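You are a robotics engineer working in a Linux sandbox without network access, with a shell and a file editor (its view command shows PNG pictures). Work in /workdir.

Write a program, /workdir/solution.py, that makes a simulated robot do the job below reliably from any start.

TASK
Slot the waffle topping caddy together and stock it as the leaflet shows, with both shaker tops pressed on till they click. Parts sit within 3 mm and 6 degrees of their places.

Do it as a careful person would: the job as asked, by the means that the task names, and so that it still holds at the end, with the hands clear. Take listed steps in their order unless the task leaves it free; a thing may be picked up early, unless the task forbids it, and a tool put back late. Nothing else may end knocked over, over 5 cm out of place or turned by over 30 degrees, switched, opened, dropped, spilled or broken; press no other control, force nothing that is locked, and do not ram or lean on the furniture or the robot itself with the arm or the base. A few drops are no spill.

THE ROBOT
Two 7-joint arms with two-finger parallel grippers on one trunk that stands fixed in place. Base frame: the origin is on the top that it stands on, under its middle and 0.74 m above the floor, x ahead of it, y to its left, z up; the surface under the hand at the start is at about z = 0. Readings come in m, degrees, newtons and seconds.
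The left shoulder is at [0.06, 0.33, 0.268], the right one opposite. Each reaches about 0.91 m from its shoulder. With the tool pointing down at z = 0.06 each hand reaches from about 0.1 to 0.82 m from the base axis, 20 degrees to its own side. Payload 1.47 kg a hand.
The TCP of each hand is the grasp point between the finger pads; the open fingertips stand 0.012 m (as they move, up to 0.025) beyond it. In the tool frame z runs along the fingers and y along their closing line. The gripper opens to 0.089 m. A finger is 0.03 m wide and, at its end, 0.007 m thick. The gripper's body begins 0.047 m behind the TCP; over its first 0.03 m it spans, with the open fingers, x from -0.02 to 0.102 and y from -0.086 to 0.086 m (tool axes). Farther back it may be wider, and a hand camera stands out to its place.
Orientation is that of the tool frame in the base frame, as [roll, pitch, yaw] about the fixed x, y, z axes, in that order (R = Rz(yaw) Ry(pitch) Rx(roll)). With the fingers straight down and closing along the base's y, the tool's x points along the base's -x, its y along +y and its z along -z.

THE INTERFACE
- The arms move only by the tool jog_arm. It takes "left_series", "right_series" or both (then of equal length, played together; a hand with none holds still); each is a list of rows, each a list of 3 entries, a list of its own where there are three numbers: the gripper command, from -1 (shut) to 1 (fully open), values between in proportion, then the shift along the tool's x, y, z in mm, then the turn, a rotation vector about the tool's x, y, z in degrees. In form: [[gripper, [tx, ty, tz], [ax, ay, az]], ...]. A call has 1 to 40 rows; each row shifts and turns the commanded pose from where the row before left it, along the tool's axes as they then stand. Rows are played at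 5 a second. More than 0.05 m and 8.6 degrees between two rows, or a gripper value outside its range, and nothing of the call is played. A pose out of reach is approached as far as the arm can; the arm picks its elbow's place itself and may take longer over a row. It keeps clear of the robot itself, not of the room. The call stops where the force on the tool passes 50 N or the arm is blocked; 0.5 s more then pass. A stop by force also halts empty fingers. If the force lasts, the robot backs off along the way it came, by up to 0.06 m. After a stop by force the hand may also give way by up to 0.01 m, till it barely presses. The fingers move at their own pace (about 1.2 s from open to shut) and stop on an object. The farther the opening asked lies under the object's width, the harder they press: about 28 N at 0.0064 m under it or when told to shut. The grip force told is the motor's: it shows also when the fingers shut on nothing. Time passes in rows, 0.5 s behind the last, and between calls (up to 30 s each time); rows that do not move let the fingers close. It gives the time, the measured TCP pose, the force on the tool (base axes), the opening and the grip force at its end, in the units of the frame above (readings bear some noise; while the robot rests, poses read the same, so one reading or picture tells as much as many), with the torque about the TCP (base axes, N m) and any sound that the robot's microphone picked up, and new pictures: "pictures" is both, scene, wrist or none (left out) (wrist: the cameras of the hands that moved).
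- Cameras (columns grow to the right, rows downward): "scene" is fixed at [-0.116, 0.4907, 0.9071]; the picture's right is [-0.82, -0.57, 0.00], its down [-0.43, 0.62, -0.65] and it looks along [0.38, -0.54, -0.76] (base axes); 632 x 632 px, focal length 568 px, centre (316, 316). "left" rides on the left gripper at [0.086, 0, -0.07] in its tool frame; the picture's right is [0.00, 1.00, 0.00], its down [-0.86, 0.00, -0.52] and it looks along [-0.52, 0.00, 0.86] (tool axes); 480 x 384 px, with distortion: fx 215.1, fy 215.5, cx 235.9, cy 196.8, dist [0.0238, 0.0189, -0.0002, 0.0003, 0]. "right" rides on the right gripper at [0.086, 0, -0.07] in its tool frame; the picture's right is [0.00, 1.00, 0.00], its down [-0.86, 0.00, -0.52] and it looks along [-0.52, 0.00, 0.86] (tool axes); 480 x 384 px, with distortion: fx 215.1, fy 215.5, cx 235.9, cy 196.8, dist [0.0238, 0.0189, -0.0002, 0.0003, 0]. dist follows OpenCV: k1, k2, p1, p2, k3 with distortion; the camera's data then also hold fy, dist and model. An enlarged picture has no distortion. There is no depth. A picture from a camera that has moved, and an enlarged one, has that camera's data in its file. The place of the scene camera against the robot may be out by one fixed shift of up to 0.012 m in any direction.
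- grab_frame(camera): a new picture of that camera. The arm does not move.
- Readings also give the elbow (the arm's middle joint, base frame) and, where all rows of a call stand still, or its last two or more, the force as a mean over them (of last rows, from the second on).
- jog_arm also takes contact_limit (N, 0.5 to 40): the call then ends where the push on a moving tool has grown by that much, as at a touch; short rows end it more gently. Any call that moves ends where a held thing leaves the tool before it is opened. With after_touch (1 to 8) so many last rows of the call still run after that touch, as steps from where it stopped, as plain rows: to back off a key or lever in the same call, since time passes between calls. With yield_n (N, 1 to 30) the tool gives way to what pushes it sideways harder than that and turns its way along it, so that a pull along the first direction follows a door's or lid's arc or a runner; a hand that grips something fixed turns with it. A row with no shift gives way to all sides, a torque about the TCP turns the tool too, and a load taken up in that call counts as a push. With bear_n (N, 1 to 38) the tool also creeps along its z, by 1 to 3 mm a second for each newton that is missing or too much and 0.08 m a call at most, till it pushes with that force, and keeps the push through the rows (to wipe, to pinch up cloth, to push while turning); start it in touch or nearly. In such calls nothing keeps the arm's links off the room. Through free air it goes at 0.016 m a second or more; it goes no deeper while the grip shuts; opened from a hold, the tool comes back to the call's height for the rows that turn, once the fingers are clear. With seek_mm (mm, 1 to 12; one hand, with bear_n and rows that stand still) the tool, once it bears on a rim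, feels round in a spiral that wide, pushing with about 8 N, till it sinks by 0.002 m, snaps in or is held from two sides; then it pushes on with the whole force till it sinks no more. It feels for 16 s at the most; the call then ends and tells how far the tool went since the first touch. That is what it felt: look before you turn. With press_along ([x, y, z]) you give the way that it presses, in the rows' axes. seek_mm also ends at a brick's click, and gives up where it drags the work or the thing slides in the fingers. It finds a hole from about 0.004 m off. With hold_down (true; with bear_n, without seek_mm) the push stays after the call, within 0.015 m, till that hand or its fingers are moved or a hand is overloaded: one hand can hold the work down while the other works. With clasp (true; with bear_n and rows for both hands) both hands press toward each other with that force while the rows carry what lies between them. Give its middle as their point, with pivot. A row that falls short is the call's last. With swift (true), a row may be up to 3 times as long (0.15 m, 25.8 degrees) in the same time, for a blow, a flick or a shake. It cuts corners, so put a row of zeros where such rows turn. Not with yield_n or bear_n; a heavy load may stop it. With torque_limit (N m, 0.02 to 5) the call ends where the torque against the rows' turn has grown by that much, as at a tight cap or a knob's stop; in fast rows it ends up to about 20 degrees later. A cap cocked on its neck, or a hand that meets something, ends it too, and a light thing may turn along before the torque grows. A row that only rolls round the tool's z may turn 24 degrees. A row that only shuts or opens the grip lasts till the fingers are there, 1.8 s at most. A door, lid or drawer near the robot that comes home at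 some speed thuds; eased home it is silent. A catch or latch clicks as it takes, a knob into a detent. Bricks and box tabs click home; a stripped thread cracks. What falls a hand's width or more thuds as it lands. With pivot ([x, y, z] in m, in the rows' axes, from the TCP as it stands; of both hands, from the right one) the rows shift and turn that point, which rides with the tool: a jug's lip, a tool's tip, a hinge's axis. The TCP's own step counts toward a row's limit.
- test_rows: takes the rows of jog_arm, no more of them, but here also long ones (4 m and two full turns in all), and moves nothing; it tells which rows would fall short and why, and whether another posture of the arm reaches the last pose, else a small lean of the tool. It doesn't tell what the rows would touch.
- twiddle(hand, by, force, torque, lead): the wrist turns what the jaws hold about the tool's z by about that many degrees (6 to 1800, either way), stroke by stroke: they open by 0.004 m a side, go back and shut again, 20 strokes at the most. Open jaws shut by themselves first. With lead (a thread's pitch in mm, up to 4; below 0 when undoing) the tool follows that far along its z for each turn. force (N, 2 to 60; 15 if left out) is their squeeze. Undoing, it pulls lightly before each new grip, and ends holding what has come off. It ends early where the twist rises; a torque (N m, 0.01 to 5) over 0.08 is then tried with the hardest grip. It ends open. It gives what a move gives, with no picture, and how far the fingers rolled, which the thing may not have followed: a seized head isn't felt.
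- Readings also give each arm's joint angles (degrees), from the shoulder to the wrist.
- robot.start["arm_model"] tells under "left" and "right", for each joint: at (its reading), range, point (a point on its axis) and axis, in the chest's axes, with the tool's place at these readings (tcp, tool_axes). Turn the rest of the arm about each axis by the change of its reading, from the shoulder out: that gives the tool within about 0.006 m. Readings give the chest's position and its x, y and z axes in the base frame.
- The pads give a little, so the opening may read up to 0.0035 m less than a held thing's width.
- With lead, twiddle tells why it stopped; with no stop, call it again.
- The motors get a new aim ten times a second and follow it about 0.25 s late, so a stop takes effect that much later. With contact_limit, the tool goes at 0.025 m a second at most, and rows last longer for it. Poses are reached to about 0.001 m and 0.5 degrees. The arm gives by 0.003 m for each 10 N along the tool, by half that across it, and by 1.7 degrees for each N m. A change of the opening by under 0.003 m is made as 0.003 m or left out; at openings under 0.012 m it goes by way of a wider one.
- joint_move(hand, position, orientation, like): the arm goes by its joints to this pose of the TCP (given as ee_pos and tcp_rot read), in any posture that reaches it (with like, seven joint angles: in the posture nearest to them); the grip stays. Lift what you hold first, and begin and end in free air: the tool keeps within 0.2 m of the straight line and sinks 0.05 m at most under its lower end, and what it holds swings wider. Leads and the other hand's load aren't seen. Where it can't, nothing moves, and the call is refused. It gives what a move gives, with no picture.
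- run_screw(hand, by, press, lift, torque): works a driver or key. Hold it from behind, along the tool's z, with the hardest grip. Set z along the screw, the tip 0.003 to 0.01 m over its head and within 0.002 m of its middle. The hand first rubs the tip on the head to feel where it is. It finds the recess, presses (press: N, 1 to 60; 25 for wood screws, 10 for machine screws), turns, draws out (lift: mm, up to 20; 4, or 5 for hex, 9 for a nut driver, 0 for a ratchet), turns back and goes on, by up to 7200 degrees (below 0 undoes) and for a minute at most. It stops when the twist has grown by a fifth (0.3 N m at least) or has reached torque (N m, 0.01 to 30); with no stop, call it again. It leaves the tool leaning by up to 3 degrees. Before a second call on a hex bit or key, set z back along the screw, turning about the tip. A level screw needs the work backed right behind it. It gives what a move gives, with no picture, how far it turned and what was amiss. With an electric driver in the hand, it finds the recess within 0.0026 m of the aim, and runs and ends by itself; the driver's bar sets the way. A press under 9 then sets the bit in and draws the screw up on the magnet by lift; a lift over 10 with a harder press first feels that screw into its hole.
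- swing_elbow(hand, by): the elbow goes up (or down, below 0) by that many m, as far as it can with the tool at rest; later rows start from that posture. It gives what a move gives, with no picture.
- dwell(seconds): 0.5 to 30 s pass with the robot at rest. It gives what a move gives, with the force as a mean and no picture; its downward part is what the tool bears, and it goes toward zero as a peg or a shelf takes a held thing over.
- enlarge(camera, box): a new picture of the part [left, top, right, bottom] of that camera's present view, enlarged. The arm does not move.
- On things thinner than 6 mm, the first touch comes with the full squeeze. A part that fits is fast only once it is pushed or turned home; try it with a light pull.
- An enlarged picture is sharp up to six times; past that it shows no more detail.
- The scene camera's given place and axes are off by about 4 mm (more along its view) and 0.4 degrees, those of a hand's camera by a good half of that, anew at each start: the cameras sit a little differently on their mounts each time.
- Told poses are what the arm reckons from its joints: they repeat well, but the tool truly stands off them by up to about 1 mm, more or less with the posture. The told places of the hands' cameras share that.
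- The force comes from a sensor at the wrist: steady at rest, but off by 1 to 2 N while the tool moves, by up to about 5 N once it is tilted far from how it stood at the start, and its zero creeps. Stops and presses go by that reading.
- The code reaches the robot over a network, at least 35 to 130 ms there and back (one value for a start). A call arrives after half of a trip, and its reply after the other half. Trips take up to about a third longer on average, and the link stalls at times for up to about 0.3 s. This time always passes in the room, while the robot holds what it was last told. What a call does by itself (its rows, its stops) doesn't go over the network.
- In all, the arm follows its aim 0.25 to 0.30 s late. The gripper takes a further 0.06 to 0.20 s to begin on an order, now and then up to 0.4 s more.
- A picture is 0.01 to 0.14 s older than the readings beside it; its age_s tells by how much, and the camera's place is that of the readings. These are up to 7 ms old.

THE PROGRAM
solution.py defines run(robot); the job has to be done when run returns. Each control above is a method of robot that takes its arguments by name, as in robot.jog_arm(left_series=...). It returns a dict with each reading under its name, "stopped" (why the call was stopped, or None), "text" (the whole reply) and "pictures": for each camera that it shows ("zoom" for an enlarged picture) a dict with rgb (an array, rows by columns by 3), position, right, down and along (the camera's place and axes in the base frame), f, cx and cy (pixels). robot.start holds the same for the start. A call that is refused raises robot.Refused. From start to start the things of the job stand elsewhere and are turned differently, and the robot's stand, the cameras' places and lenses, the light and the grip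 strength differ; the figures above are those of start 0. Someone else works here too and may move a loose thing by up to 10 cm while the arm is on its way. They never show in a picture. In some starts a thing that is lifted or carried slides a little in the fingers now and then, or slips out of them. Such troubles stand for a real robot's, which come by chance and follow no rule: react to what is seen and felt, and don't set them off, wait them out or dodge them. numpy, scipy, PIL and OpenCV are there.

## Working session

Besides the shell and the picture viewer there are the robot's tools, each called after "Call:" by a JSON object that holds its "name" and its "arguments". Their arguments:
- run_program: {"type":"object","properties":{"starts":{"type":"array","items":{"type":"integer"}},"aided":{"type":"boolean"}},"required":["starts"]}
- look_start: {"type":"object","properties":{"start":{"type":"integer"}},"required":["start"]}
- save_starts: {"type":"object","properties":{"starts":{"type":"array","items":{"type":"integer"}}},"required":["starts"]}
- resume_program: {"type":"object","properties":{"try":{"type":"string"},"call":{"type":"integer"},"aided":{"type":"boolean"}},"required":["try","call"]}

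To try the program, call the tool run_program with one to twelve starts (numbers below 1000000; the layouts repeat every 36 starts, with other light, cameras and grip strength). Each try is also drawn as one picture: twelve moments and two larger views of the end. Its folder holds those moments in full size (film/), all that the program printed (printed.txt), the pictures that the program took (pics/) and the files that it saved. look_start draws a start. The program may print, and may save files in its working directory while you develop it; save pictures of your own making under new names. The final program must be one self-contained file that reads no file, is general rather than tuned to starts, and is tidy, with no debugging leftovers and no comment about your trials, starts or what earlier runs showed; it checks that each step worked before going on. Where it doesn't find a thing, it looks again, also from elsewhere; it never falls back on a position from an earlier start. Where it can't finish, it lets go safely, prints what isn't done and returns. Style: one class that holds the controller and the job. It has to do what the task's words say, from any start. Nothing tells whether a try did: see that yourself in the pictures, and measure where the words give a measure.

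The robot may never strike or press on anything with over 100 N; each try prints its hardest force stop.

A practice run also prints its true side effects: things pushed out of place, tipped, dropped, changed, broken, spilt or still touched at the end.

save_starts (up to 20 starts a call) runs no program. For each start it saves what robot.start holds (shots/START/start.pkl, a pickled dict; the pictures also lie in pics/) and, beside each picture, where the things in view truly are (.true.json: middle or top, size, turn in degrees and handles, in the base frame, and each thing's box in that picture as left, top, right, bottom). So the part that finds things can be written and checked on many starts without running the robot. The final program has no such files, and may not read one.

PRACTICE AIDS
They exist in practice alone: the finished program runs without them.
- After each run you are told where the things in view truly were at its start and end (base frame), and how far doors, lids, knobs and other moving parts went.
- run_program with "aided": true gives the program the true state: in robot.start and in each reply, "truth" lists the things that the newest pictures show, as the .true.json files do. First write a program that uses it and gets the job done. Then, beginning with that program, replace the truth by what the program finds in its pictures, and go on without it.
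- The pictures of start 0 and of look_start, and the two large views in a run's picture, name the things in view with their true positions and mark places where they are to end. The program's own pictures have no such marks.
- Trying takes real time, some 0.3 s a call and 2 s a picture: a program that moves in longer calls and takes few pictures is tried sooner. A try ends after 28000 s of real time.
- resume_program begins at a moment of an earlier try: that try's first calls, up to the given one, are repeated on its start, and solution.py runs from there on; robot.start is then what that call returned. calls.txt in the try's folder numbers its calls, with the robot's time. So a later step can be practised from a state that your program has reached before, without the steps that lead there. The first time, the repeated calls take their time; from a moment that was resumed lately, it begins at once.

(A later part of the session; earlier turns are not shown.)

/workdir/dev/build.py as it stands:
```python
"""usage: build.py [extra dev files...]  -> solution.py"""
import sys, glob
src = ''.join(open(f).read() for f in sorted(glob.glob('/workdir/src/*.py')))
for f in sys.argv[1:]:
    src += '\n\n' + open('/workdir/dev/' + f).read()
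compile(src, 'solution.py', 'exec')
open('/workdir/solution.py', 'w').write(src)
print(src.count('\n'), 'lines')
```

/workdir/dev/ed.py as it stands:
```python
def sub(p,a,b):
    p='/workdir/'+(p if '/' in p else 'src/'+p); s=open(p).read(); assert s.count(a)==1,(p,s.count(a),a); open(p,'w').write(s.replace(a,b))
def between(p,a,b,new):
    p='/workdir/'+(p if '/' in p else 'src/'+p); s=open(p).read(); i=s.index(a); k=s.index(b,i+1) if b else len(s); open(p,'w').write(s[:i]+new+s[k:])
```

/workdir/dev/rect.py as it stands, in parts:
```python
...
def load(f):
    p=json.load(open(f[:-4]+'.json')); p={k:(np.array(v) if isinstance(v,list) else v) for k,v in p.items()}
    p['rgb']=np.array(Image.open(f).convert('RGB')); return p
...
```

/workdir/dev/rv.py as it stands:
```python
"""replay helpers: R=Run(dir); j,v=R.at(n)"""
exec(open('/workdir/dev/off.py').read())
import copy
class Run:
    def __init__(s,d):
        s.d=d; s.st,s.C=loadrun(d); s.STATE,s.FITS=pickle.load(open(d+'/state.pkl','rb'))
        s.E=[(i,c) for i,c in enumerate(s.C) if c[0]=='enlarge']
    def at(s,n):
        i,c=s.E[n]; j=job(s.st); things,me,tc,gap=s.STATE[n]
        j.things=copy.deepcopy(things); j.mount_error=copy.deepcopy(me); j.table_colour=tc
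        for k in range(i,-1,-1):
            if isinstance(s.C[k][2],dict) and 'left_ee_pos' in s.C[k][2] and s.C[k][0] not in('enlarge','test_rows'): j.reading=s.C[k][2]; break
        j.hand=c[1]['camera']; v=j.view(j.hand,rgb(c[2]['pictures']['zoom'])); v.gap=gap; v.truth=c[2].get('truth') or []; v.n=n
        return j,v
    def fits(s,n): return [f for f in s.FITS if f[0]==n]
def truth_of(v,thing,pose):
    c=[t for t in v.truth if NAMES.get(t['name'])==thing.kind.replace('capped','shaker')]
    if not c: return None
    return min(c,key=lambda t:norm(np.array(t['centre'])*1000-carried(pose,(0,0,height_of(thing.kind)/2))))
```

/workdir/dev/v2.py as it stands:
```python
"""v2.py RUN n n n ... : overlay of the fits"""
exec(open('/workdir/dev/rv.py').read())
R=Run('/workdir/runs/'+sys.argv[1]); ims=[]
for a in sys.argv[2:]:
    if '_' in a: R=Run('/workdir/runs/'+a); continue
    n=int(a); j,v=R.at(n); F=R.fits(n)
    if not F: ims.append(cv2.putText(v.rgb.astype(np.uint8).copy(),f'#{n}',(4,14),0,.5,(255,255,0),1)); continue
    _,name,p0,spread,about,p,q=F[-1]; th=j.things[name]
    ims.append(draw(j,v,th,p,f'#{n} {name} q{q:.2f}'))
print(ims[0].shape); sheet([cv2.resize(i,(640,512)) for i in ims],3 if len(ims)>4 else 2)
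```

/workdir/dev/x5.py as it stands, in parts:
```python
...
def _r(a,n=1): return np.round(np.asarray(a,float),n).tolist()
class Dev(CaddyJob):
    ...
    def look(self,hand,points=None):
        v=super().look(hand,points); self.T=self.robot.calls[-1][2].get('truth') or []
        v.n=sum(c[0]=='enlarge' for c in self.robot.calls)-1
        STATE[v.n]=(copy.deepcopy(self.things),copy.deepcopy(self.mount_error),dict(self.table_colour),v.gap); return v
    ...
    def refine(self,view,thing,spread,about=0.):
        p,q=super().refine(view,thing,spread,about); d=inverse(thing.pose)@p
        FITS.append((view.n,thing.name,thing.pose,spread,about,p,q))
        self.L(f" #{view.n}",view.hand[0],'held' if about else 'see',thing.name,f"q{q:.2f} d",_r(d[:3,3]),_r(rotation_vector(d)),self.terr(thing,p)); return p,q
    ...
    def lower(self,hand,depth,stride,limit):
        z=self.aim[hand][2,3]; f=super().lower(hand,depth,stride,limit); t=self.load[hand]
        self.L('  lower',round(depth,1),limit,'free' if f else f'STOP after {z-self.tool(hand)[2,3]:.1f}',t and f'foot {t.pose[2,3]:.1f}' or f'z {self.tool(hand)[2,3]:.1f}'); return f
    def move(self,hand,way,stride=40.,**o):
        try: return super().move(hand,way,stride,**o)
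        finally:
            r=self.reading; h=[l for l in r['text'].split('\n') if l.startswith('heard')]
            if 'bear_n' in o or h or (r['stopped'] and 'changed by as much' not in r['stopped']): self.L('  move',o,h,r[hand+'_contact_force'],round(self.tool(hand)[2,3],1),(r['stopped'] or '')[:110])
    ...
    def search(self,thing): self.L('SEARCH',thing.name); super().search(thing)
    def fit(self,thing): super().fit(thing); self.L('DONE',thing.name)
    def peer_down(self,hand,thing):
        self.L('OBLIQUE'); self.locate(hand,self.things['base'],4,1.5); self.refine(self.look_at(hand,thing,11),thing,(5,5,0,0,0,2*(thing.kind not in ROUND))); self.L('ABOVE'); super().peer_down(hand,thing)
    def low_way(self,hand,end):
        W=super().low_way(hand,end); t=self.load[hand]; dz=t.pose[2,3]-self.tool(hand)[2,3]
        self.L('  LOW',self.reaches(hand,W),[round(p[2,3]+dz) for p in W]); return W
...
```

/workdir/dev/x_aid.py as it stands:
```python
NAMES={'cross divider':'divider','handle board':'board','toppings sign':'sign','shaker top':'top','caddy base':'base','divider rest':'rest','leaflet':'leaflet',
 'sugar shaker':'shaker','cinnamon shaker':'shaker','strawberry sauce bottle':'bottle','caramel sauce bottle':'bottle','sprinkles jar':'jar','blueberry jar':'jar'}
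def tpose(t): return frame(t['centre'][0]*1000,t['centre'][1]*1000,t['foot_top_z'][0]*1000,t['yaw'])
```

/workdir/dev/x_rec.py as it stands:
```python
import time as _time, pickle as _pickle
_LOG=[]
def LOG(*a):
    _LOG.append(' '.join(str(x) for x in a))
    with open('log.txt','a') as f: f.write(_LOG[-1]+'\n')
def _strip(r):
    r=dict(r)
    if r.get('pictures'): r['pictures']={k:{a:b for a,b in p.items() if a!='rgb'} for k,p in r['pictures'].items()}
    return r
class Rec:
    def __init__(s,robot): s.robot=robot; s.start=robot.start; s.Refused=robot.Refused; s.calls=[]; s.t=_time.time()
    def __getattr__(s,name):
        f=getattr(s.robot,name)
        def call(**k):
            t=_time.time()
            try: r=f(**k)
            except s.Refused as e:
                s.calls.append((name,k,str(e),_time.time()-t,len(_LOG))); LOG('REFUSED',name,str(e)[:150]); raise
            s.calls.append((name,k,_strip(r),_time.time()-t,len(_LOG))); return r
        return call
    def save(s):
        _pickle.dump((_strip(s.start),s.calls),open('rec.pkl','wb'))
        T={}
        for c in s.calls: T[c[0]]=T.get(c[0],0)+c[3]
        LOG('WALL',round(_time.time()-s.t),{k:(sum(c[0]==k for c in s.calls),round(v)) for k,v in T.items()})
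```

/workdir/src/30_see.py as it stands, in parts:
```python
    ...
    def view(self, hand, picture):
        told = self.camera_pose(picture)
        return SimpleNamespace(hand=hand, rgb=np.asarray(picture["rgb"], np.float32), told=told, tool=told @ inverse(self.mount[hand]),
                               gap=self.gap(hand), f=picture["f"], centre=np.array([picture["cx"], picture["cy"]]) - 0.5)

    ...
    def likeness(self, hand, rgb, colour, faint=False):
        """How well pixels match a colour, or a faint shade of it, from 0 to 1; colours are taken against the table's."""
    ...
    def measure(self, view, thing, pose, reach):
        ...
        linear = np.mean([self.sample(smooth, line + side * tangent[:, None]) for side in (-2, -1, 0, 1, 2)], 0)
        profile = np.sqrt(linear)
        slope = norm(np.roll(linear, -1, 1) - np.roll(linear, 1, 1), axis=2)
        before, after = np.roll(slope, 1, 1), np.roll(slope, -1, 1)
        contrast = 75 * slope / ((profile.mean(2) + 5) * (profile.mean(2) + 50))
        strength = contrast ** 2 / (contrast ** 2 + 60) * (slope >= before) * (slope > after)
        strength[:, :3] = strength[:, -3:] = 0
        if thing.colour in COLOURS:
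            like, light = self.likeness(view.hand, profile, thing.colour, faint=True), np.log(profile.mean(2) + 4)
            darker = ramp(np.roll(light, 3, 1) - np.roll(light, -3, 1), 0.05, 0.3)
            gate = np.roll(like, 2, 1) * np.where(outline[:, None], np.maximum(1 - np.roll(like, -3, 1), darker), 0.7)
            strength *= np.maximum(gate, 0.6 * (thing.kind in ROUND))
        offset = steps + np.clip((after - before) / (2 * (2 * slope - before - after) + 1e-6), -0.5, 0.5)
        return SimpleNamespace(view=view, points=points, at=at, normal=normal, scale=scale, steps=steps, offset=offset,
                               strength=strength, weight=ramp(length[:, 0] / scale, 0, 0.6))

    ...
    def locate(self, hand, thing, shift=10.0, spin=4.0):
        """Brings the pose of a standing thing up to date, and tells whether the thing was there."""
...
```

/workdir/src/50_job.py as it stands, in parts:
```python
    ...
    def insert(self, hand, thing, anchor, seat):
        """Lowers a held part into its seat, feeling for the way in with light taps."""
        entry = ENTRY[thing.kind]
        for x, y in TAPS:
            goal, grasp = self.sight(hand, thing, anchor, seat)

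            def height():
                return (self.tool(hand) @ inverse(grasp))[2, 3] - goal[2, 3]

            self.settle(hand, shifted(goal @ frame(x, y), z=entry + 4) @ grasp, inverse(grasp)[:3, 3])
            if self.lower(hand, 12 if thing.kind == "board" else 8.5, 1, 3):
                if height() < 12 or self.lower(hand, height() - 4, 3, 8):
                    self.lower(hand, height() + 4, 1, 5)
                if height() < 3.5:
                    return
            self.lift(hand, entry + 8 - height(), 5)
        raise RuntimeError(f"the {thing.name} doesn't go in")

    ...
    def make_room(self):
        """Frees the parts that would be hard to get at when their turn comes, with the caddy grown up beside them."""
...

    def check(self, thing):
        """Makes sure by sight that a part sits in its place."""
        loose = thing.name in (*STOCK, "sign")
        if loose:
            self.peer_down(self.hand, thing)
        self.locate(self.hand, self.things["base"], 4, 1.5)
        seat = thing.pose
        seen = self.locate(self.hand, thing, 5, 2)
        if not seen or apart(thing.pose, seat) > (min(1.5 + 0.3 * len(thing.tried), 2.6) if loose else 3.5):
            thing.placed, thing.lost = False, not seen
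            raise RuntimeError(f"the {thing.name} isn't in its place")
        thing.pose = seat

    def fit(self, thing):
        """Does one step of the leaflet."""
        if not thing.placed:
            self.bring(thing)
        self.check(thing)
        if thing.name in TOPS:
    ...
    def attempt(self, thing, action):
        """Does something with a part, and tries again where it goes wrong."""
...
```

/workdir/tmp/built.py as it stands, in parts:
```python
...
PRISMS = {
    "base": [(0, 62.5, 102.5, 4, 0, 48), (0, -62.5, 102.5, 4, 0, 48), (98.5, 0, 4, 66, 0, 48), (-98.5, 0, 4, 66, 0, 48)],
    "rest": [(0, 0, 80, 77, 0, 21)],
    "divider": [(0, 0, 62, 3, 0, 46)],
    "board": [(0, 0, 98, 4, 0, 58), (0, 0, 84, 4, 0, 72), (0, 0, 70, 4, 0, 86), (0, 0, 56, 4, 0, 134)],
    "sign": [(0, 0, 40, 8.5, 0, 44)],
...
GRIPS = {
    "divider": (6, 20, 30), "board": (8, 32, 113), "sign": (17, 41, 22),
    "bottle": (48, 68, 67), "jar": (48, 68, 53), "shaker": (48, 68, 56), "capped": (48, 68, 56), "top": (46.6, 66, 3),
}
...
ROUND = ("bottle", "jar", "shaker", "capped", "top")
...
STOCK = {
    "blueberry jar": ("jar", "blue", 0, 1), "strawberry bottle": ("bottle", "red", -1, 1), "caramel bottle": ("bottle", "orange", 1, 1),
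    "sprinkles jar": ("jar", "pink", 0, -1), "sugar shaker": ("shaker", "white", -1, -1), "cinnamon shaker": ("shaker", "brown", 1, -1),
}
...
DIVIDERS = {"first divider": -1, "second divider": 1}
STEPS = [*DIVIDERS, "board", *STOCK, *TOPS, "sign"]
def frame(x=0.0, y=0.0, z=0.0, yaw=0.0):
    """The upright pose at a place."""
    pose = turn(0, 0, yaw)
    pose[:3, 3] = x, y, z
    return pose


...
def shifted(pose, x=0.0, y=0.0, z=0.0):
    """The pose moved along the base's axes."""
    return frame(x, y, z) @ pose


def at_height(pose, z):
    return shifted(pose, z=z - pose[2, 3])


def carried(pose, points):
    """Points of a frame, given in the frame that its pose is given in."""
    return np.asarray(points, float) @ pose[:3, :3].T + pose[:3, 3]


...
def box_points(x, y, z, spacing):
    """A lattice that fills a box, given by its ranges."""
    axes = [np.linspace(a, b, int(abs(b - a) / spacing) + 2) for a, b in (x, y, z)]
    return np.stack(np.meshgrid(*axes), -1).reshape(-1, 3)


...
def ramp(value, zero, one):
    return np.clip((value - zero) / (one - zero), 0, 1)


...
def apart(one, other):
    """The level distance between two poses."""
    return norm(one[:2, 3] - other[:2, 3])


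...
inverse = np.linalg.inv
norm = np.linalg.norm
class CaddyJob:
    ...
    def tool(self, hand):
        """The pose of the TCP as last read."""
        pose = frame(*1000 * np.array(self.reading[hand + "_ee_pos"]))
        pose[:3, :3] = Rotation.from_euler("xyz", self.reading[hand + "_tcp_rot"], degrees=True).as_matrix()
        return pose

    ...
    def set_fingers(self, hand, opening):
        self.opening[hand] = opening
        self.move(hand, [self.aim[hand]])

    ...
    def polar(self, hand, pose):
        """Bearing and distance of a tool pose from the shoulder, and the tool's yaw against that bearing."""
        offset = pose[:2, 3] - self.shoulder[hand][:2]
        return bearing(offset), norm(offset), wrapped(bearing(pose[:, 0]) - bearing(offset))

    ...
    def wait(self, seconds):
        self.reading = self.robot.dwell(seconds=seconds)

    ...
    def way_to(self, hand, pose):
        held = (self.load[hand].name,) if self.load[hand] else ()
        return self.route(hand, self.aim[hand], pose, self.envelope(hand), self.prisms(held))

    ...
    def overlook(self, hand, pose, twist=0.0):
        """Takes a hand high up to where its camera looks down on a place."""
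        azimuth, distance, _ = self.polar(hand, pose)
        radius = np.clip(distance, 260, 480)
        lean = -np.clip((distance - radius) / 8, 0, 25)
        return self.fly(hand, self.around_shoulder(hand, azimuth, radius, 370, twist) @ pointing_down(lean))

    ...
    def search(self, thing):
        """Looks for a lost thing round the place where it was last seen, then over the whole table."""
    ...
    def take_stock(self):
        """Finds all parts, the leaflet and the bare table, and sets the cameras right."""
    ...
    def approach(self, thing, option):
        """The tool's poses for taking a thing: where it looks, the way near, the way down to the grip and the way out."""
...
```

```bash
cd /workdir && python - <<'E'
exec(open('dev/ed.py').read())
between('50_job.py','    def check(','    def fit(','''    def check(self, thing):
        """Makes sure by sight that a part sits in its place."""
        base = self.things["base"]
        seat = inverse(base.pose) @ thing.pose
        tolerance = min(1.9 + 0.2 * len(thing.tried), 2.6) if thing.name in (*STOCK, "sign") else 3.5
        for again in (False, True):
            if again:
                self.peer_down(self.hand, thing)
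            self.locate(self.hand, base, 4, 1.5)
            thing.pose = base.pose @ seat
            seen = self.locate(self.hand, thing, 5, 2)
            if seen and apart(thing.pose, base.pose @ seat) < tolerance:
                thing.pose = base.pose @ seat
                return
        thing.placed, thing.lost = False, not seen
        raise RuntimeError(f"the {thing.name} isn't in its place")

''')
sub('30_see.py','''            like, light = self.likeness(view.hand, profile, thing.colour, faint=True), np.log(profile.mean(2) + 4)
''','''            glare, light = ramp(profile[..., 0], 244, 252), np.log(profile.mean(2) + 4)
            like = np.maximum(self.likeness(view.hand, profile, thing.colour, faint=True), glare * (thing.colour == "wood"))
''')
sub('50_job.py','''                if height() < 12 or self.lower(hand, height() - 4, 3, 8):
                    self.lower(hand, height() + 4, 1, 5)
''','''                if height() < 12 or self.lower(hand, height() - 5, 3, 8):
                    if thing.name in STOCK:
                        drift = (self.tool(hand) @ inverse(grasp) - goal)[:2, 3]
                        self.move(hand, [shifted(self.aim[hand], *-drift, -1)], 1, contact_limit=5)
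                    self.lower(hand, height() + 4, 1, 5)
''')
between('dev/x5.py','    def peer_down','    def low_way','')
E
python - <<'E'
exec(open('/workdir/dev/rv.py').read())
import collections
Q=collections.defaultdict(list)
for d in sorted(glob.glob('/workdir/runs/023_*')):
    R=Run(d)
    for f in R.FITS[:70]:
        if f[1] in('board',*DIVIDERS) and (f[6]>.5 or (d[-2:]=='48' and f[0]==52)):
            j,v=R.at(f[0]); th=j.things[f[1]]; th.pose=f[2]; p,q=j.refine(v,th,f[3],f[4])
            if q<.65 or abs(q-f[6])>.1 or apart(p,f[5])>.5: print(d[-2:],f[0],f[1],round(f[6],2),round(q,2),round(apart(p,f[5]),1),round(apart(p,f[2]),1))
E
cat > dev/x7.py <<'E'
DROPS=[]
class Dropped(Exception): pass
class Drop(Dev):
    dropping=False
    def carry(self,hand,pose):
        if not self.dropping: return super().carry(hand,pose)
        th=self.load[hand]; rng=self.rng; high=th.kind in ROUND and rng.random()<.45
        if high:
            way=self.way_to(hand,pose); rows=self.rows(hand,way,42); k=int(len(rows)*rng.uniform(.3,.7))
        else:
            rows=self.rows(hand,self.low_way(hand,pose),35); k=int(len(rows)-rng.uniform(2,7)) if th.kind in ROUND else int(len(rows)*rng.uniform(.15,1))
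        rows=rows[:k+2]
        for r in rows[-3:]: r[0]=min(2*(GRIPS[th.kind][0]+22)/89-1,1)
        if len(rows)>40: self.robot.jog_arm(**{hand+'_series':rows[:-40]})
        self.reading=self.robot.jog_arm(**{hand+'_series':rows[-40:]})
        self.aim[hand]=self.tool(hand); self.opening[hand]=GRIPS[th.kind][0]+22; self.load[hand]=None; th.lost=True
        th.pose=frame(*self.tool(hand)[:2,3]); raise Dropped
    def ring(self,hand,pose):
        over=frame(*pose[:2,3],0,self.polar(hand,pose)[0])
        for x,y in((-40,170),(130,110),(0,0),(130,-110),(-40,-170)):
            if self.overlook(hand,over@frame(x,y)): yield
    def work(self):
        self.rng=np.random.default_rng(int(abs(self.robot.start['right_ee_pos'][1])*1e4)+int(self.robot.start['pictures']['scene']['f']*100))
        self.take_stock(); self.make_room()
        first=int(self.rng.choice([0,0,1,1,2,3,4,6,7,9,9]))
        todo=[n for n in STEPS[first:] if n in STEPS[first:first+3] or n=='sign' or self.rng.random()<.35]
        for name in STEPS[:first]: self.attempt(self.things[name],self.fit)
        self.dropping=True
        for name in todo:
            th=self.things[name]
            try: self.attempt(th,self.bring)
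            except Dropped: pass
            hand=self.hand; self.move(hand,[at_height(self.aim[hand],max(self.aim[hand][2,3],200))],10); self.set_fingers(hand,20); self.wait(3)
            N=[];T=[]
            for _ in self.ring(hand,th.pose):
                v=self.look(hand,carried(th.pose,box_points((-200,200),(-200,200),(0,0),999))); N.append(v.n); T+=self.T
            c=[t for t in T if NAMES.get(t['name'])==th.kind and (name not in STOCK or t['name'][:4]==name[:4])]
            if th.kind in('divider','top'):
                o=[x for x in self.things.values() if x.name!=name and x.name.endswith(name[-3:])]
                c=[t for t in c if all(norm(np.array(t['centre'][:2])*1000-x.pose[:2,3])>6 for x in o)]
            if not c: LOG('DROP',name,'gone'); continue
            t=min(c,key=lambda t:norm(np.array(t['centre'][:2])*1000-th.pose[:2,3])); mid=np.array(t['centre'])*1000; r=max(t['size'])*500+12; M=[]
            for _ in self.ring(hand,frame(*mid)): M.append(self.look(hand,mid+box_points((-r,r),(-r,r),(0,0),999)).n)
            LOG('DROP',name,_r(th.pose[:2,3],0),t['centre'],t['tilt']); DROPS.append((name,N,M,t)); _pickle.dump(DROPS,open('drops.pkl','wb'))
            th.kind='x'+name; PRISMS[th.kind]=[(0,0,0,0,r,mid[2]*2)]; th.pose=frame(*mid[:2]); th.lost=False
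Dev=Drop
E
python dev/build.py x_rec.py x_aid.py x5.py x7.py
```

```text
41 13 board 0.59 0.59 0.0 1.8
45 13 board 0.61 0.61 0.0 2.8
48 13 board 0.6 0.6 0.0 1.6
48 47 first divider 0.6 0.6 0.0 4.1
48 48 first divider 0.58 0.58 0.0 0.0
48 52 first divider 0.21 0.59 0.1 3.9
49 13 board 0.51 0.56 0.1 3.7
49 59 board 0.71 0.91 0.0 1.2
49 60 board 0.72 0.91 0.0 0.1
49 61 board 0.63 0.9 0.1 0.3
49 64 board 0.7 0.92 0.0 0.2
50 13 board 0.6 0.6 0.0 0.9
52 49 first divider 0.67 0.87 0.0 0.4
52 51 first divider 0.7 0.91 0.0 0.2
52 54 first divider 0.84 0.91 1.0 0.6
54 13 board 0.61 0.61 0.0 4.7
55 13 board 0.58 0.58 0.0 1.6
56 13 board 0.58 0.58 0.0 1.3
58 13 board 0.63 0.63 0.0 2.0
59 13 board 0.62 0.62 0.0 1.0
70 13 board 0.59 0.59 0.0 2.0
1549 lines
```

```bash
cd /workdir && grep -E ' #4[78] ' runs/023_start48/log.txt | cut -c1-150; python - <<'E'
exec(open('dev/ed.py').read())
sub('50_job.py','''        tolerance = min(1.9 + 0.2 * len(thing.tried), 2.6) if thing.name in (*STOCK, "sign") else 3.5
''','''        loose = thing.name in (*STOCK, "sign")
        tolerance = min(1.9 + 0.2 * len(thing.tried), 2.6) if loose else 4
''')
sub('50_job.py','seen = self.locate(self.hand, thing, 5, 2)','seen = self.locate(self.hand, thing, 1 if thing.colour == "wood" else 5, 2)')
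E
python dev/build.py x_rec.py x_aid.py x5.py x7.py
```

```text
208  #47 l see first divider q0.60 d [-2.8, 3.0, 0.0] [0.0, 0.0, 0.1] err [-1.6, -0.2, 0.6] -0.3
211  #48 l see first divider q0.58 d [0.0, 0.0, 0.0] [0.0, 0.0, -0.0] err [-1.6, -0.2, 0.6] -0.3
1550 lines
```

Call:
{"name": "run_program", "arguments": {"starts": [48,60,61,62,63,64,66,67,68,69], "aided": true}}

```text
start 48: the program ran to its end; ended at 833 s after 583 calls; force stops 0; side effects: none; picture: runs/024_start48/film.png
truly, at the start (base frame, m): handle board middle [0.309, 0.344, 0.072], turned -117.0 degrees; toppings sign middle [0.415, 0.263, 0.022], turned -103.0 degrees; sugar shaker middle [0.318, -0.356, 0.043], turned -32.0 degrees; cinnamon shaker middle [0.14, -0.203, 0.043], turned 45.0 degrees; strawberry sauce bottle middle [0.394, -0.258, 0.065], turned 86.0 degrees; caramel sauce bottle middle [0.269, -0.187, 0.065], turned -180.0 degrees; sprinkles jar middle [0.239, -0.114, 0.044], turned 150.0 degrees; blueberry jar middle [0.427, 0.062, 0.044], turned 130.0 degrees; shaker top middle [0.371, -0.115, 0.009], turned -128.0 degrees; shaker top middle [0.143, 0.045, 0.009], turned 42.0 degrees; leaflet middle [0.601, -0.188, 0.133], turned -96.0 degrees; caddy base middle [0.294, 0.063, 0.024], turned -90.0 degrees; scrap tray middle [0.402, 0.629, 0.015], turned -90.0 degrees; divider rest middle [0.26, 0.369, 0.011], turned -117.0 degrees
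truly, at the end (base frame, m): cross divider middle [0.293, 0.097, 0.031], turned 0.0 degrees; cross divider middle [0.294, 0.031, 0.031], turned 0.0 degrees; handle board middle [0.312, 0.344, 0.072], turned -117.0 degrees; toppings sign middle [0.415, 0.263, 0.022], turned -103.0 degrees; sugar shaker middle [0.318, -0.356, 0.043], turned -32.0 degrees; cinnamon shaker middle [0.14, -0.203, 0.043], turned 45.0 degrees; strawberry sauce bottle middle [0.394, -0.258, 0.065], turned 86.0 degrees; caramel sauce bottle middle [0.269, -0.187, 0.065], turned -180.0 degrees; sprinkles jar middle [0.239, -0.114, 0.044], turned 150.0 degrees; blueberry jar middle [0.427, 0.062, 0.044], turned 130.0 degrees; shaker top middle [0.371, -0.115, 0.009], turned -128.0 degrees; shaker top middle [0.143, 0.045, 0.009], turned 42.0 degrees
CRASH RuntimeError('all attempts with the board failed')

start 60: the program ran to its end; ended at 142 s after 90 calls; force stops 0; side effects: none; picture: runs/024_start60/film.png
truly, at the start (base frame, m): cross divider middle [0.417, 0.205, 0.028], turned -116.0 degrees; cross divider middle [0.467, 0.181, 0.028], turned -116.0 degrees; handle board middle [0.517, 0.157, 0.072], turned -116.0 degrees; toppings sign middle [0.162, -0.046, 0.022], turned 53.0 degrees; sugar shaker middle [0.317, -0.36, 0.043], turned -27.0 degrees; cinnamon shaker middle [0.337, -0.282, 0.043], turned 22.0 degrees; strawberry sauce bottle middle [0.237, -0.24, 0.065], turned -19.0 degrees; caramel sauce bottle middle [0.192, -0.396, 0.065], turned -28.0 degrees; sprinkles jar middle [0.188, -0.548, 0.044], turned -145.0 degrees; blueberry jar middle [0.396, -0.101, 0.044], turned 106.0 degrees; shaker top middle [0.067, -0.121, 0.009], turned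 132.0 degrees; shaker top middle [0.398, -0.181, 0.009], turned -92.0 degrees; leaflet middle [0.565, -0.346, 0.133], turned -100.0 degrees; divider rest middle [0.467, 0.181, 0.011], turned -116.0 degrees; caddy base middle [0.28, -0.082, 0.024], turned -97.0 degrees
truly, at the end (base frame, m): cross divider middle [0.417, 0.205, 0.028], turned -116.0 degrees; cross divider middle [0.467, 0.181, 0.028], turned -116.0 degrees; handle board middle [0.517, 0.157, 0.072], turned -116.0 degrees; toppings sign middle [0.162, -0.046, 0.022], turned 53.0 degrees; sugar shaker middle [0.317, -0.36, 0.043], turned -27.0 degrees; cinnamon shaker middle [0.337, -0.282, 0.043], turned 22.0 degrees; strawberry sauce bottle middle [0.237, -0.24, 0.065], turned -19.0 degrees; caramel sauce bottle middle [0.192, -0.396, 0.065], turned -28.0 degrees; sprinkles jar middle [0.188, -0.548, 0.044], turned -145.0 degrees; blueberry jar middle [0.396, -0.101, 0.044], turned 106.0 degrees; shaker top middle [0.067, -0.121, 0.009], turned 132.0 degrees; shaker top middle [0.398, -0.181, 0.009], turned -92.0 degrees; caddy base middle [0.28, -0.082, 0.024], turned -97.0 degrees
CRASH RuntimeError('not found: sign')

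start 61: the program ran to its end; ended at 674 s after 486 calls; force stops 0; side effects: none; picture: runs/024_start61/film.png
truly, at the start (base frame, m): cross divider middle [0.204, 0.446, 0.028], turned -121.0 degrees; cross divider middle [0.251, 0.418, 0.028], turned -121.0 degrees; handle board middle [0.298, 0.389, 0.072], turned -121.0 degrees; toppings sign middle [0.399, 0.268, 0.022], turned 109.0 degrees; sugar shaker middle [0.28, -0.06, 0.043], turned 98.0 degrees; cinnamon shaker middle [0.382, -0.073, 0.043], turned -73.0 degrees; strawberry sauce bottle middle [0.333, -0.191, 0.065], turned -86.0 degrees; caramel sauce bottle middle [0.115, -0.136, 0.065], turned -55.0 degrees; sprinkles jar middle [0.354, -0.323, 0.044], turned -21.0 degrees; blueberry jar middle [0.444, 0.044, 0.044], turned -141.0 degrees; shaker top middle [0.148, 0.001, 0.009], turned 72.0 degrees; leaflet middle [0.59, -0.19, 0.133], turned -91.0 degrees; divider rest middle [0.251, 0.418, 0.011], turned -121.0 degrees; caddy base middle [0.263, 0.098, 0.024], turned -91.0 degrees; scrap tray middle [0.386, 0.66, 0.015], turned -91.0 degrees
truly, at the end (base frame, m): cross divider middle [0.263, 0.066, 0.031], turned 179.0 degrees; handle board middle [0.434, 0.317, 0.004], turned -161.0 degrees; toppings sign middle [0.419, 0.206, 0.022], turned 141.0 degrees; sugar shaker middle [0.238, -0.076, 0.024], turned 179.0 degrees; cinnamon shaker middle [0.475, -0.085, 0.024], turned -7.0 degrees; strawberry sauce bottle middle [0.284, -0.176, 0.024], turned -33.0 degrees; caramel sauce bottle middle [0.115, -0.136, 0.065], turned -55.0 degrees; sprinkles jar middle [0.354, -0.323, 0.044], turned -21.0 degrees; blueberry jar middle [0.418, 0.056, 0.044], turned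 -145.0 degrees; shaker top middle [0.36, -0.076, 0.009], turned -92.0 degrees; shaker top middle [0.148, 0.001, 0.009], turned 72.0 degrees; caddy base middle [0.263, 0.098, 0.024], turned -91.0 degrees

start 62: the program ran to its end; ended at 439 s after 320 calls; force stops 0; side effects: none; picture: runs/024_start62/film.png
truly, at the start (base frame, m): cross divider middle [0.329, 0.391, 0.028], turned -96.0 degrees; cross divider middle [0.383, 0.385, 0.028], turned -96.0 degrees; handle board middle [0.438, 0.379, 0.072], turned -96.0 degrees; toppings sign middle [0.164, 0.2, 0.022], turned 3.0 degrees; sugar shaker middle [0.176, 0.005, 0.043], turned 144.0 degrees; cinnamon shaker middle [0.335, -0.036, 0.043], turned -97.0 degrees; caramel sauce bottle middle [0.446, -0.055, 0.065], turned -5.0 degrees; blueberry jar middle [0.486, 0.106, 0.044], turned 47.0 degrees; shaker top middle [0.227, -0.149, 0.009], turned -177.0 degrees; shaker top middle [0.292, -0.257, 0.009], turned 153.0 degrees; divider rest middle [0.383, 0.385, 0.011], turned -96.0 degrees; caddy base middle [0.308, 0.113, 0.024], turned -94.0 degrees; scrap tray middle [0.458, 0.668, 0.015], turned -94.0 degrees; leaflet middle [0.62, -0.191, 0.133], turned -94.0 degrees; thumb nut middle [0.302, 0.725, 0.008], turned -94.0 degrees
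truly, at the end (base frame, m): cross divider middle [0.239, 0.295, 0.023], turned -125.0 degrees; cross divider middle [0.308, 0.097, 0.031], turned -143.0 degrees; handle board middle [0.487, 0.251, 0.017], turned 144.0 degrees; toppings sign middle [0.303, 0.249, 0.022], turned -3.0 degrees; sugar shaker middle [0.176, 0.005, 0.043], turned 144.0 degrees; cinnamon shaker middle [0.335, -0.036, 0.043], turned -97.0 degrees; strawberry sauce bottle middle [0.047, -0.092, 0.065], turned 21.0 degrees; caramel sauce bottle middle [0.446, -0.055, 0.065], turned -5.0 degrees; blueberry jar middle [0.486, 0.106, 0.044], turned 47.0 degrees; shaker top middle [0.228, -0.148, 0.009], turned 170.0 degrees; shaker top middle [0.292, -0.257, 0.009], turned 153.0 degrees; caddy base middle [0.308, 0.113, 0.024], turned -94.0 degrees

start 63: the program ran to its end; ended at 499 s after 371 calls; force stops 0; side effects: none; picture: runs/024_start63/film.png
truly, at the start (base frame, m): cross divider middle [0.294, 0.472, 0.028], turned -92.0 degrees; cross divider middle [0.349, 0.471, 0.028], turned -92.0 degrees; handle board middle [0.404, 0.469, 0.072], turned -92.0 degrees; toppings sign middle [0.453, 0.21, 0.022], turned 7.0 degrees; sugar shaker middle [0.133, 0.041, 0.043], turned 58.0 degrees; cinnamon shaker middle [0.395, 0.126, 0.043], turned -170.0 degrees; strawberry sauce bottle middle [0.485, -0.159, 0.065], turned 108.0 degrees; caramel sauce bottle middle [0.355, -0.003, 0.065], turned 46.0 degrees; sprinkles jar middle [0.35, -0.171, 0.044], turned 0.0 degrees; blueberry jar middle [0.456, -0.251, 0.044], turned -124.0 degrees; shaker top middle [0.125, 0.226, 0.009], turned 104.0 degrees; shaker top middle [0.135, 0.138, 0.009], turned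 -118.0 degrees; divider rest middle [0.349, 0.471, 0.011], turned -92.0 degrees; leaflet middle [0.636, -0.084, 0.133], turned -85.0 degrees; caddy base middle [0.277, 0.163, 0.024], turned -85.0 degrees
truly, at the end (base frame, m): cross divider middle [0.245, 0.387, 0.023], turned -90.0 degrees; cross divider middle [0.369, 0.295, 0.023], turned -91.0 degrees; handle board middle [0.577, 0.382, 0.004], turned -128.0 degrees; toppings sign middle [0.47, 0.214, 0.022], turned 9.0 degrees; sugar shaker middle [0.133, 0.041, 0.043], turned 58.0 degrees; cinnamon shaker middle [0.395, 0.126, 0.043], turned -170.0 degrees; strawberry sauce bottle middle [0.362, 0.184, 0.06], turned 73.0 degrees; caramel sauce bottle middle [0.355, -0.003, 0.065], turned 46.0 degrees; sprinkles jar middle [0.348, -0.167, 0.044], turned 4.0 degrees; blueberry jar middle [0.277, 0.104, 0.052], turned -33.0 degrees; shaker top middle [0.125, 0.226, 0.009], turned 104.0 degrees; shaker top middle [0.135, 0.138, 0.009], turned -118.0 degrees; leaflet middle [0.636, -0.084, 0.133], turned -85.0 degrees
CRASH RuntimeError('all attempts with the cinnamon shaker failed')

start 64: the program ran to its end; ended at 438 s after 320 calls; force stops 0; side effects: none; picture: runs/024_start64/film.png
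truly, at the start (base frame, m): cross divider middle [0.379, 0.35, 0.028], turned -96.0 degrees; cross divider middle [0.434, 0.344, 0.028], turned -96.0 degrees; handle board middle [0.488, 0.339, 0.072], turned -96.0 degrees; sugar shaker middle [0.353, -0.161, 0.043], turned -157.0 degrees; cinnamon shaker middle [0.18, 0.106, 0.043], turned -81.0 degrees; strawberry sauce bottle middle [0.362, -0.319, 0.065], turned 145.0 degrees; caramel sauce bottle middle [0.412, 0.073, 0.065], turned 112.0 degrees; sprinkles jar middle [0.153, -0.204, 0.044], turned -30.0 degrees; blueberry jar middle [0.254, -0.072, 0.044], turned 65.0 degrees; shaker top middle [0.127, -0.066, 0.009], turned 142.0 degrees; shaker top middle [0.473, -0.018, 0.009], turned -71.0 degrees; leaflet middle [0.623, -0.158, 0.133], turned -92.0 degrees; caddy base middle [0.3, 0.134, 0.024], turned -92.0 degrees; divider rest middle [0.434, 0.344, 0.011], turned -96.0 degrees
truly, at the end (base frame, m): cross divider middle [0.302, 0.166, 0.031], turned 178.0 degrees; cross divider middle [0.27, 0.331, 0.023], turned 111.0 degrees; handle board middle [0.465, 0.257, 0.024], turned 111.0 degrees; toppings sign middle [0.083, 0.169, 0.022], turned 107.0 degrees; sugar shaker middle [0.353, -0.161, 0.043], turned -157.0 degrees; cinnamon shaker middle [0.18, 0.106, 0.043], turned -82.0 degrees; strawberry sauce bottle middle [0.253, 0.084, 0.075], turned 55.0 degrees; caramel sauce bottle middle [0.412, 0.073, 0.065], turned 112.0 degrees; sprinkles jar middle [0.153, -0.204, 0.044], turned -30.0 degrees; blueberry jar middle [0.281, 0.097, 0.032], turned 178.0 degrees; shaker top middle [0.127, -0.066, 0.009], turned 142.0 degrees; shaker top middle [0.473, -0.018, 0.009], turned -71.0 degrees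; leaflet middle [0.623, -0.158, 0.133], turned -92.0 degrees; caddy base middle [0.3, 0.134, 0.024], turned -92.0 degrees
CRASH RuntimeError('all attempts with the cinnamon shaker failed')

start 66: the program ran to its end; ended at 574 s after 429 calls; force stops 0; side effects: none; picture: runs/024_start66/film.png
truly, at the start (base frame, m): cross divider middle [0.221, 0.396, 0.028], turned -103.0 degrees; cross divider middle [0.274, 0.383, 0.028], turned -103.0 degrees; handle board middle [0.328, 0.371, 0.072], turned -103.0 degrees; toppings sign middle [0.498, 0.338, 0.022], turned 50.0 degrees; sugar shaker middle [0.081, 0.11, 0.043], turned -178.0 degrees; cinnamon shaker middle [0.445, 0.182, 0.043], turned 86.0 degrees; strawberry sauce bottle middle [0.203, -0.236, 0.065], turned 171.0 degrees; caramel sauce bottle middle [0.339, -0.215, 0.065], turned 115.0 degrees; sprinkles jar middle [0.365, -0.02, 0.044], turned 49.0 degrees; blueberry jar middle [0.23, -0.333, 0.044], turned 152.0 degrees; shaker top middle [0.114, -0.132, 0.009], turned -46.0 degrees; shaker top middle [0.174, 0.011, 0.009], turned -78.0 degrees; leaflet middle [0.616, -0.125, 0.133], turned -90.0 degrees; caddy base middle [0.291, 0.142, 0.024], turned -91.0 degrees; divider rest middle [0.274, 0.383, 0.011], turned -103.0 degrees
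truly, at the end (base frame, m): cross divider middle [0.292, 0.175, 0.031], turned 179.0 degrees; cross divider middle [0.288, 0.13, 0.044], turned -93.0 degrees; handle board middle [0.441, 0.387, 0.014], turned 112.0 degrees; toppings sign middle [0.523, 0.335, 0.022], turned 46.0 degrees; sugar shaker middle [0.243, -0.143, 0.024], turned 105.0 degrees; cinnamon shaker middle [0.446, 0.182, 0.043], turned 85.0 degrees; strawberry sauce bottle middle [0.203, -0.236, 0.065], turned 171.0 degrees; caramel sauce bottle middle [0.339, -0.215, 0.065], turned 115.0 degrees; sprinkles jar middle [0.358, -0.038, 0.044], turned 110.0 degrees; blueberry jar middle [0.28, -0.202, 0.024], turned -165.0 degrees; shaker top middle [0.114, -0.132, 0.009], turned -46.0 degrees; shaker top middle [0.137, -0.002, 0.009], turned -99.0 degrees; caddy base middle [0.291, 0.142, 0.024], turned -91.0 degrees; leaflet middle [0.616, -0.125, 0.133], turned -90.0 degrees
CRASH RuntimeError('all attempts with the sign failed')

start 67: the program ran to its end; ended at 590 s after 428 calls; force stops 0; side effects: none; picture: runs/024_start67/film.png
truly, at the start (base frame, m): cross divider middle [0.211, 0.291, 0.028], turned -89.0 degrees; cross divider middle [0.266, 0.292, 0.028], turned -89.0 degrees; handle board middle [0.321, 0.294, 0.072], turned -89.0 degrees; toppings sign middle [0.066, 0.162, 0.022], turned -126.0 degrees; sugar shaker middle [0.271, -0.131, 0.043], turned -19.0 degrees; cinnamon shaker middle [0.235, -0.249, 0.043], turned -82.0 degrees; strawberry sauce bottle middle [0.392, -0.357, 0.065], turned 58.0 degrees; caramel sauce bottle middle [0.357, -0.161, 0.065], turned -103.0 degrees; sprinkles jar middle [0.386, -0.237, 0.044], turned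 115.0 degrees; blueberry jar middle [0.422, 0.156, 0.044], turned 119.0 degrees; shaker top middle [0.097, 0.062, 0.009], turned -90.0 degrees; shaker top middle [0.101, -0.225, 0.009], turned 8.0 degrees; divider rest middle [0.266, 0.292, 0.011], turned -89.0 degrees; caddy base middle [0.264, 0.049, 0.024], turned -87.0 degrees; leaflet middle [0.609, -0.238, 0.133], turned -87.0 degrees
truly, at the end (base frame, m): cross divider middle [0.261, 0.084, 0.031], turned -176.0 degrees; cross divider middle [0.265, 0.018, 0.031], turned -176.0 degrees; handle board middle [0.263, 0.051, 0.075], turned -86.0 degrees; toppings sign middle [0.139, 0.141, 0.022], turned 104.0 degrees; sugar shaker middle [0.221, -0.162, 0.024], turned 140.0 degrees; cinnamon shaker middle [0.23, -0.295, 0.043], turned -95.0 degrees; strawberry sauce bottle middle [0.437, 0.142, 0.024], turned 81.0 degrees; caramel sauce bottle middle [0.296, -0.106, 0.024], turned -130.0 degrees; sprinkles jar middle [0.386, -0.237, 0.044], turned 115.0 degrees; blueberry jar middle [0.384, 0.057, 0.044], turned 133.0 degrees; shaker top middle [0.097, 0.062, 0.009], turned -90.0 degrees; shaker top middle [0.101, -0.225, 0.009], turned 8.0 degrees; caddy base middle [0.263, 0.05, 0.024], turned -86.0 degrees; divider rest middle [0.266, 0.292, 0.011], turned -89.0 degrees

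start 68: the program ran to its end; ended at 796 s after 535 calls; force stops 0; side effects: none; picture: runs/024_start68/film.png
truly, at the start (base frame, m): cross divider middle [0.231, 0.248, 0.028], turned -57.0 degrees; cross divider middle [0.277, 0.278, 0.028], turned -57.0 degrees; handle board middle [0.323, 0.308, 0.072], turned -57.0 degrees; toppings sign middle [0.479, 0.259, 0.022], turned 129.0 degrees; sugar shaker middle [0.37, -0.501, 0.043], turned 19.0 degrees; cinnamon shaker middle [0.212, -0.261, 0.043], turned 36.0 degrees; strawberry sauce bottle middle [0.395, -0.257, 0.065], turned -108.0 degrees; caramel sauce bottle middle [0.5, 0.008, 0.065], turned -83.0 degrees; sprinkles jar middle [0.242, -0.475, 0.044], turned -120.0 degrees; blueberry jar middle [0.173, -0.126, 0.044], turned -134.0 degrees; shaker top middle [0.414, 0.01, 0.009], turned -72.0 degrees; shaker top middle [0.505, -0.438, 0.009], turned -44.0 degrees; divider rest middle [0.277, 0.278, 0.011], turned -57.0 degrees; leaflet middle [0.652, -0.288, 0.133], turned -84.0 degrees; caddy base middle [0.292, -0.043, 0.024], turned -84.0 degrees; scrap tray middle [0.346, 0.531, 0.015], turned -84.0 degrees
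truly, at the end (base frame, m): cross divider middle [0.289, -0.01, 0.031], turned 5.0 degrees; cross divider middle [0.296, -0.075, 0.031], turned -175.0 degrees; handle board middle [0.292, -0.043, 0.075], turned -84.0 degrees; toppings sign middle [0.416, 0.216, 0.009], turned 84.0 degrees; sugar shaker middle [0.255, 0.019, 0.051], turned -126.0 degrees; cinnamon shaker middle [0.268, -0.111, 0.051], turned -124.0 degrees; strawberry sauce bottle middle [0.319, 0.026, 0.073], turned -118.0 degrees; caramel sauce bottle middle [0.329, -0.104, 0.073], turned -153.0 degrees; sprinkles jar middle [0.261, -0.046, 0.052], turned 125.0 degrees; blueberry jar middle [0.324, -0.04, 0.052], turned 52.0 degrees; shaker top middle [0.414, 0.015, 0.009], turned -41.0 degrees; shaker top middle [0.485, -0.334, 0.009], turned 13.0 degrees; caddy base middle [0.293, -0.043, 0.024], turned -85.0 degrees; divider rest middle [0.277, 0.278, 0.011], turned -57.0 degrees

start 69: the program ran to its end; ended at 736 s after 504 calls; force stops 0; side effects: none; picture: runs/024_start69/film.png
truly, at the start (base frame, m): cross divider middle [0.213, 0.214, 0.028], turned -56.0 degrees; cross divider middle [0.259, 0.245, 0.028], turned -56.0 degrees; handle board middle [0.304, 0.276, 0.072], turned -56.0 degrees; toppings sign middle [0.174, -0.041, 0.022], turned -47.0 degrees; sugar shaker middle [0.443, 0.062, 0.043], turned -75.0 degrees; cinnamon shaker middle [0.27, -0.193, 0.043], turned -99.0 degrees; strawberry sauce bottle middle [0.461, -0.34, 0.065], turned -19.0 degrees; caramel sauce bottle middle [0.416, -0.098, 0.065], turned 42.0 degrees; sprinkles jar middle [0.473, -0.436, 0.044], turned 82.0 degrees; blueberry jar middle [0.434, -0.204, 0.044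], turned 166.0 degrees; shaker top middle [0.36, -0.277, 0.009], turned 111.0 degrees; shaker top middle [0.241, -0.389, 0.009], turned 75.0 degrees; caddy base middle [0.288, 0.001, 0.024], turned -83.0 degrees; leaflet middle [0.653, -0.237, 0.133], turned -83.0 degrees; divider rest middle [0.259, 0.245, 0.011], turned -56.0 degrees
truly, at the end (base frame, m): cross divider middle [0.285, 0.033, 0.031], turned 6.0 degrees; cross divider middle [0.293, -0.031, 0.031], turned 7.0 degrees; handle board middle [0.289, 0.001, 0.075], turned -83.0 degrees; toppings sign middle [0.153, -0.038, 0.022], turned 34.0 degrees; sugar shaker middle [0.29, 0.132, 0.051], turned 59.0 degrees; cinnamon shaker middle [0.159, -0.277, 0.024], turned -112.0 degrees; strawberry sauce bottle middle [0.312, 0.069, 0.073], turned 48.0 degrees; caramel sauce bottle middle [0.327, -0.059, 0.073], turned 64.0 degrees; sprinkles jar middle [0.257, -0.002, 0.052], turned -47.0 degrees; blueberry jar middle [0.32, 0.006, 0.052], turned -157.0 degrees; shaker top middle [0.327, -0.226, 0.009], turned 136.0 degrees; shaker top middle [0.241, -0.389, 0.009], turned 75.0 degrees; caddy base middle [0.289, 0.001, 0.024], turned -83.0 degrees
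```

```bash
cd /workdir
for s in 61 62 63 64 66 67 68 69; do echo -n "$s: "; grep DROP runs/024_start$s/log.txt | sed -E 's/DROP //; s/\[[-0-9., ]+\] \[[-0-9.]+, [-0-9.]+, 0.0?/z/; s/\]//' | tr '\n' ';'; echo; done; grep -B4 -m3 TROUBLE runs/024_start48/log.txt | cut -c1-150; grep sign runs/024_start60/log.txt | head -5 | cut -c1-150;  grep -m2 TROUBLE runs/024_start6[346]/log.txt | cut -c1-150; python dev/v2.py 024_start48 $(grep -B1 -m2 'PRINT Trying' runs/024_start48/log.txt | grep -o '#[0-9]*' | tr -d '#') 024_start60 3 4
```

```text
61: board z04 90;blueberry jar z44 0;strawberry bottle z24 90;sugar shaker z24 90;cinnamon shaker z24 90;second shaker top z09 180;sign z22 0;
62: first divider z23 0;second divider z31 0;board z17 90;second shaker top z09 0;sign z22 0;
63: first divider z23 0;second divider z23 0;board z04 90;blueberry jar z52 0;strawberry bottle z6 46;sprinkles jar z44 0;
64: second divider z23 0;board z24 86;blueberry jar z32 90;strawberry bottle z75 99;
66: second divider z44 17;board z14 93;blueberry jar z24 90;sprinkles jar z44 0;sugar shaker z24 90;cinnamon shaker z43 0;
67: blueberry jar z44 0;strawberry bottle z24 90;caramel bottle z24 90;sugar shaker z24 90;sign z22 0;
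68: first shaker top z09 180;second shaker top z09 0;sign z09 90;
69: sugar shaker z51 39;cinnamon shaker z24 90;first shaker top z09 0;sign z22 0;
294 DONE second divider
305 CHOOSE board ('left', 1.7, 180, 'lean', 0) [304.0, 343.0]
305  #61 l see board q0.41 d [-3.5, 8.6, 0.0] [0.0, 0.0, 2.1] err [-0.5, 2.2, 0.0] 1.6 TILT 3
PRINT Trying again, as the board has moved.
305 TROUBLE RuntimeError: the board has moved
--
385  #88 l see board q0.12 d [-10.9, 6.2, 0.0] [0.0, 0.0, 0.0] err [78.2, -61.7, 0.4] -7.0 TILT 3
387  #89 l see board q0.09 d [-2.8, 0.1, 0.0] [0.0, 0.0, 1.7] err [-11.3, 79.7, -0.3] 2.7 TILT 3
390  #90 l see board q0.14 d [-4.0, -12.4, 0.0] [0.0, 0.0, -1.5] err [520.7, 251.4, 0.4] 27.5 TILT 3
PRINT Trying again, as the board can't be found.
390 TROUBLE RuntimeError: the board can't be found
--
475  #117 l see board q0.12 d [-10.8, 5.8, 0.0] [0.0, 0.0, 0.5] err [78.0, -61.8, -0.4] -6.5 TILT 3
477  #118 l see board q0.10 d [-3.6, 0.2, 0.0] [0.0, 0.0, 2.2] err [-10.9, 78.9, -0.0] 3.2 TILT 3
480  #119 l see board q0.13 d [-2.8, -12.5, 0.0] [0.0, 0.0, -1.6] err [521.8, 251.2, -0.5] 27.4 TILT 3
PRINT Trying again, as the board can't be found.
480 TROUBLE RuntimeError: the board can't be found
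84  #21 r see sign q0.37 d [2.9, 3.4, -19.0] [0.0, 0.0, 0.6] err [-1.9, 1.6, 19.0] -0.4
85  #22 r see sign q0.05 d [0.1, 1.6, -0.2] [0.0, 0.0, 1.5] err [-42.2, -20.3, 0.3] -7.5
87  #23 r see sign q0.11 d [4.7, 3.1, -3.9] [0.0, 0.0, -2.5] err [44.2, 12.4, 3.8] 0.5
139  #39 r see sign q0.31 d [-0.5, 1.4, -7.0] [0.0, 0.0, 0.9] err [2.0, 0.8, 7.0] -0.1
140  #40 r see sign q0.05 d [1.6, 2.0, -1.1] [0.0, 0.0, 1.3] err [-43.7, -20.8, 1.0] -7.7
runs/024_start63/log.txt:488 TROUBLE RuntimeError: no arm could bring the cinnamon shaker to its place in one go
runs/024_start63/log.txt:491 TROUBLE RuntimeError: no arm could bring the cinnamon shaker to its place in one go
runs/024_start64/log.txt:429 TROUBLE RuntimeError: no arm could bring the cinnamon shaker to its place in one go
runs/024_start64/log.txt:431 TROUBLE RuntimeError: no arm could bring the cinnamon shaker to its place in one go
runs/024_start66/log.txt:567 TROUBLE RuntimeError: no arm could bring the sign to its place in one go
runs/024_start66/log.txt:568 TROUBLE RuntimeError: no arm could bring the sign to its place in one go
(384, 480, 3)
```

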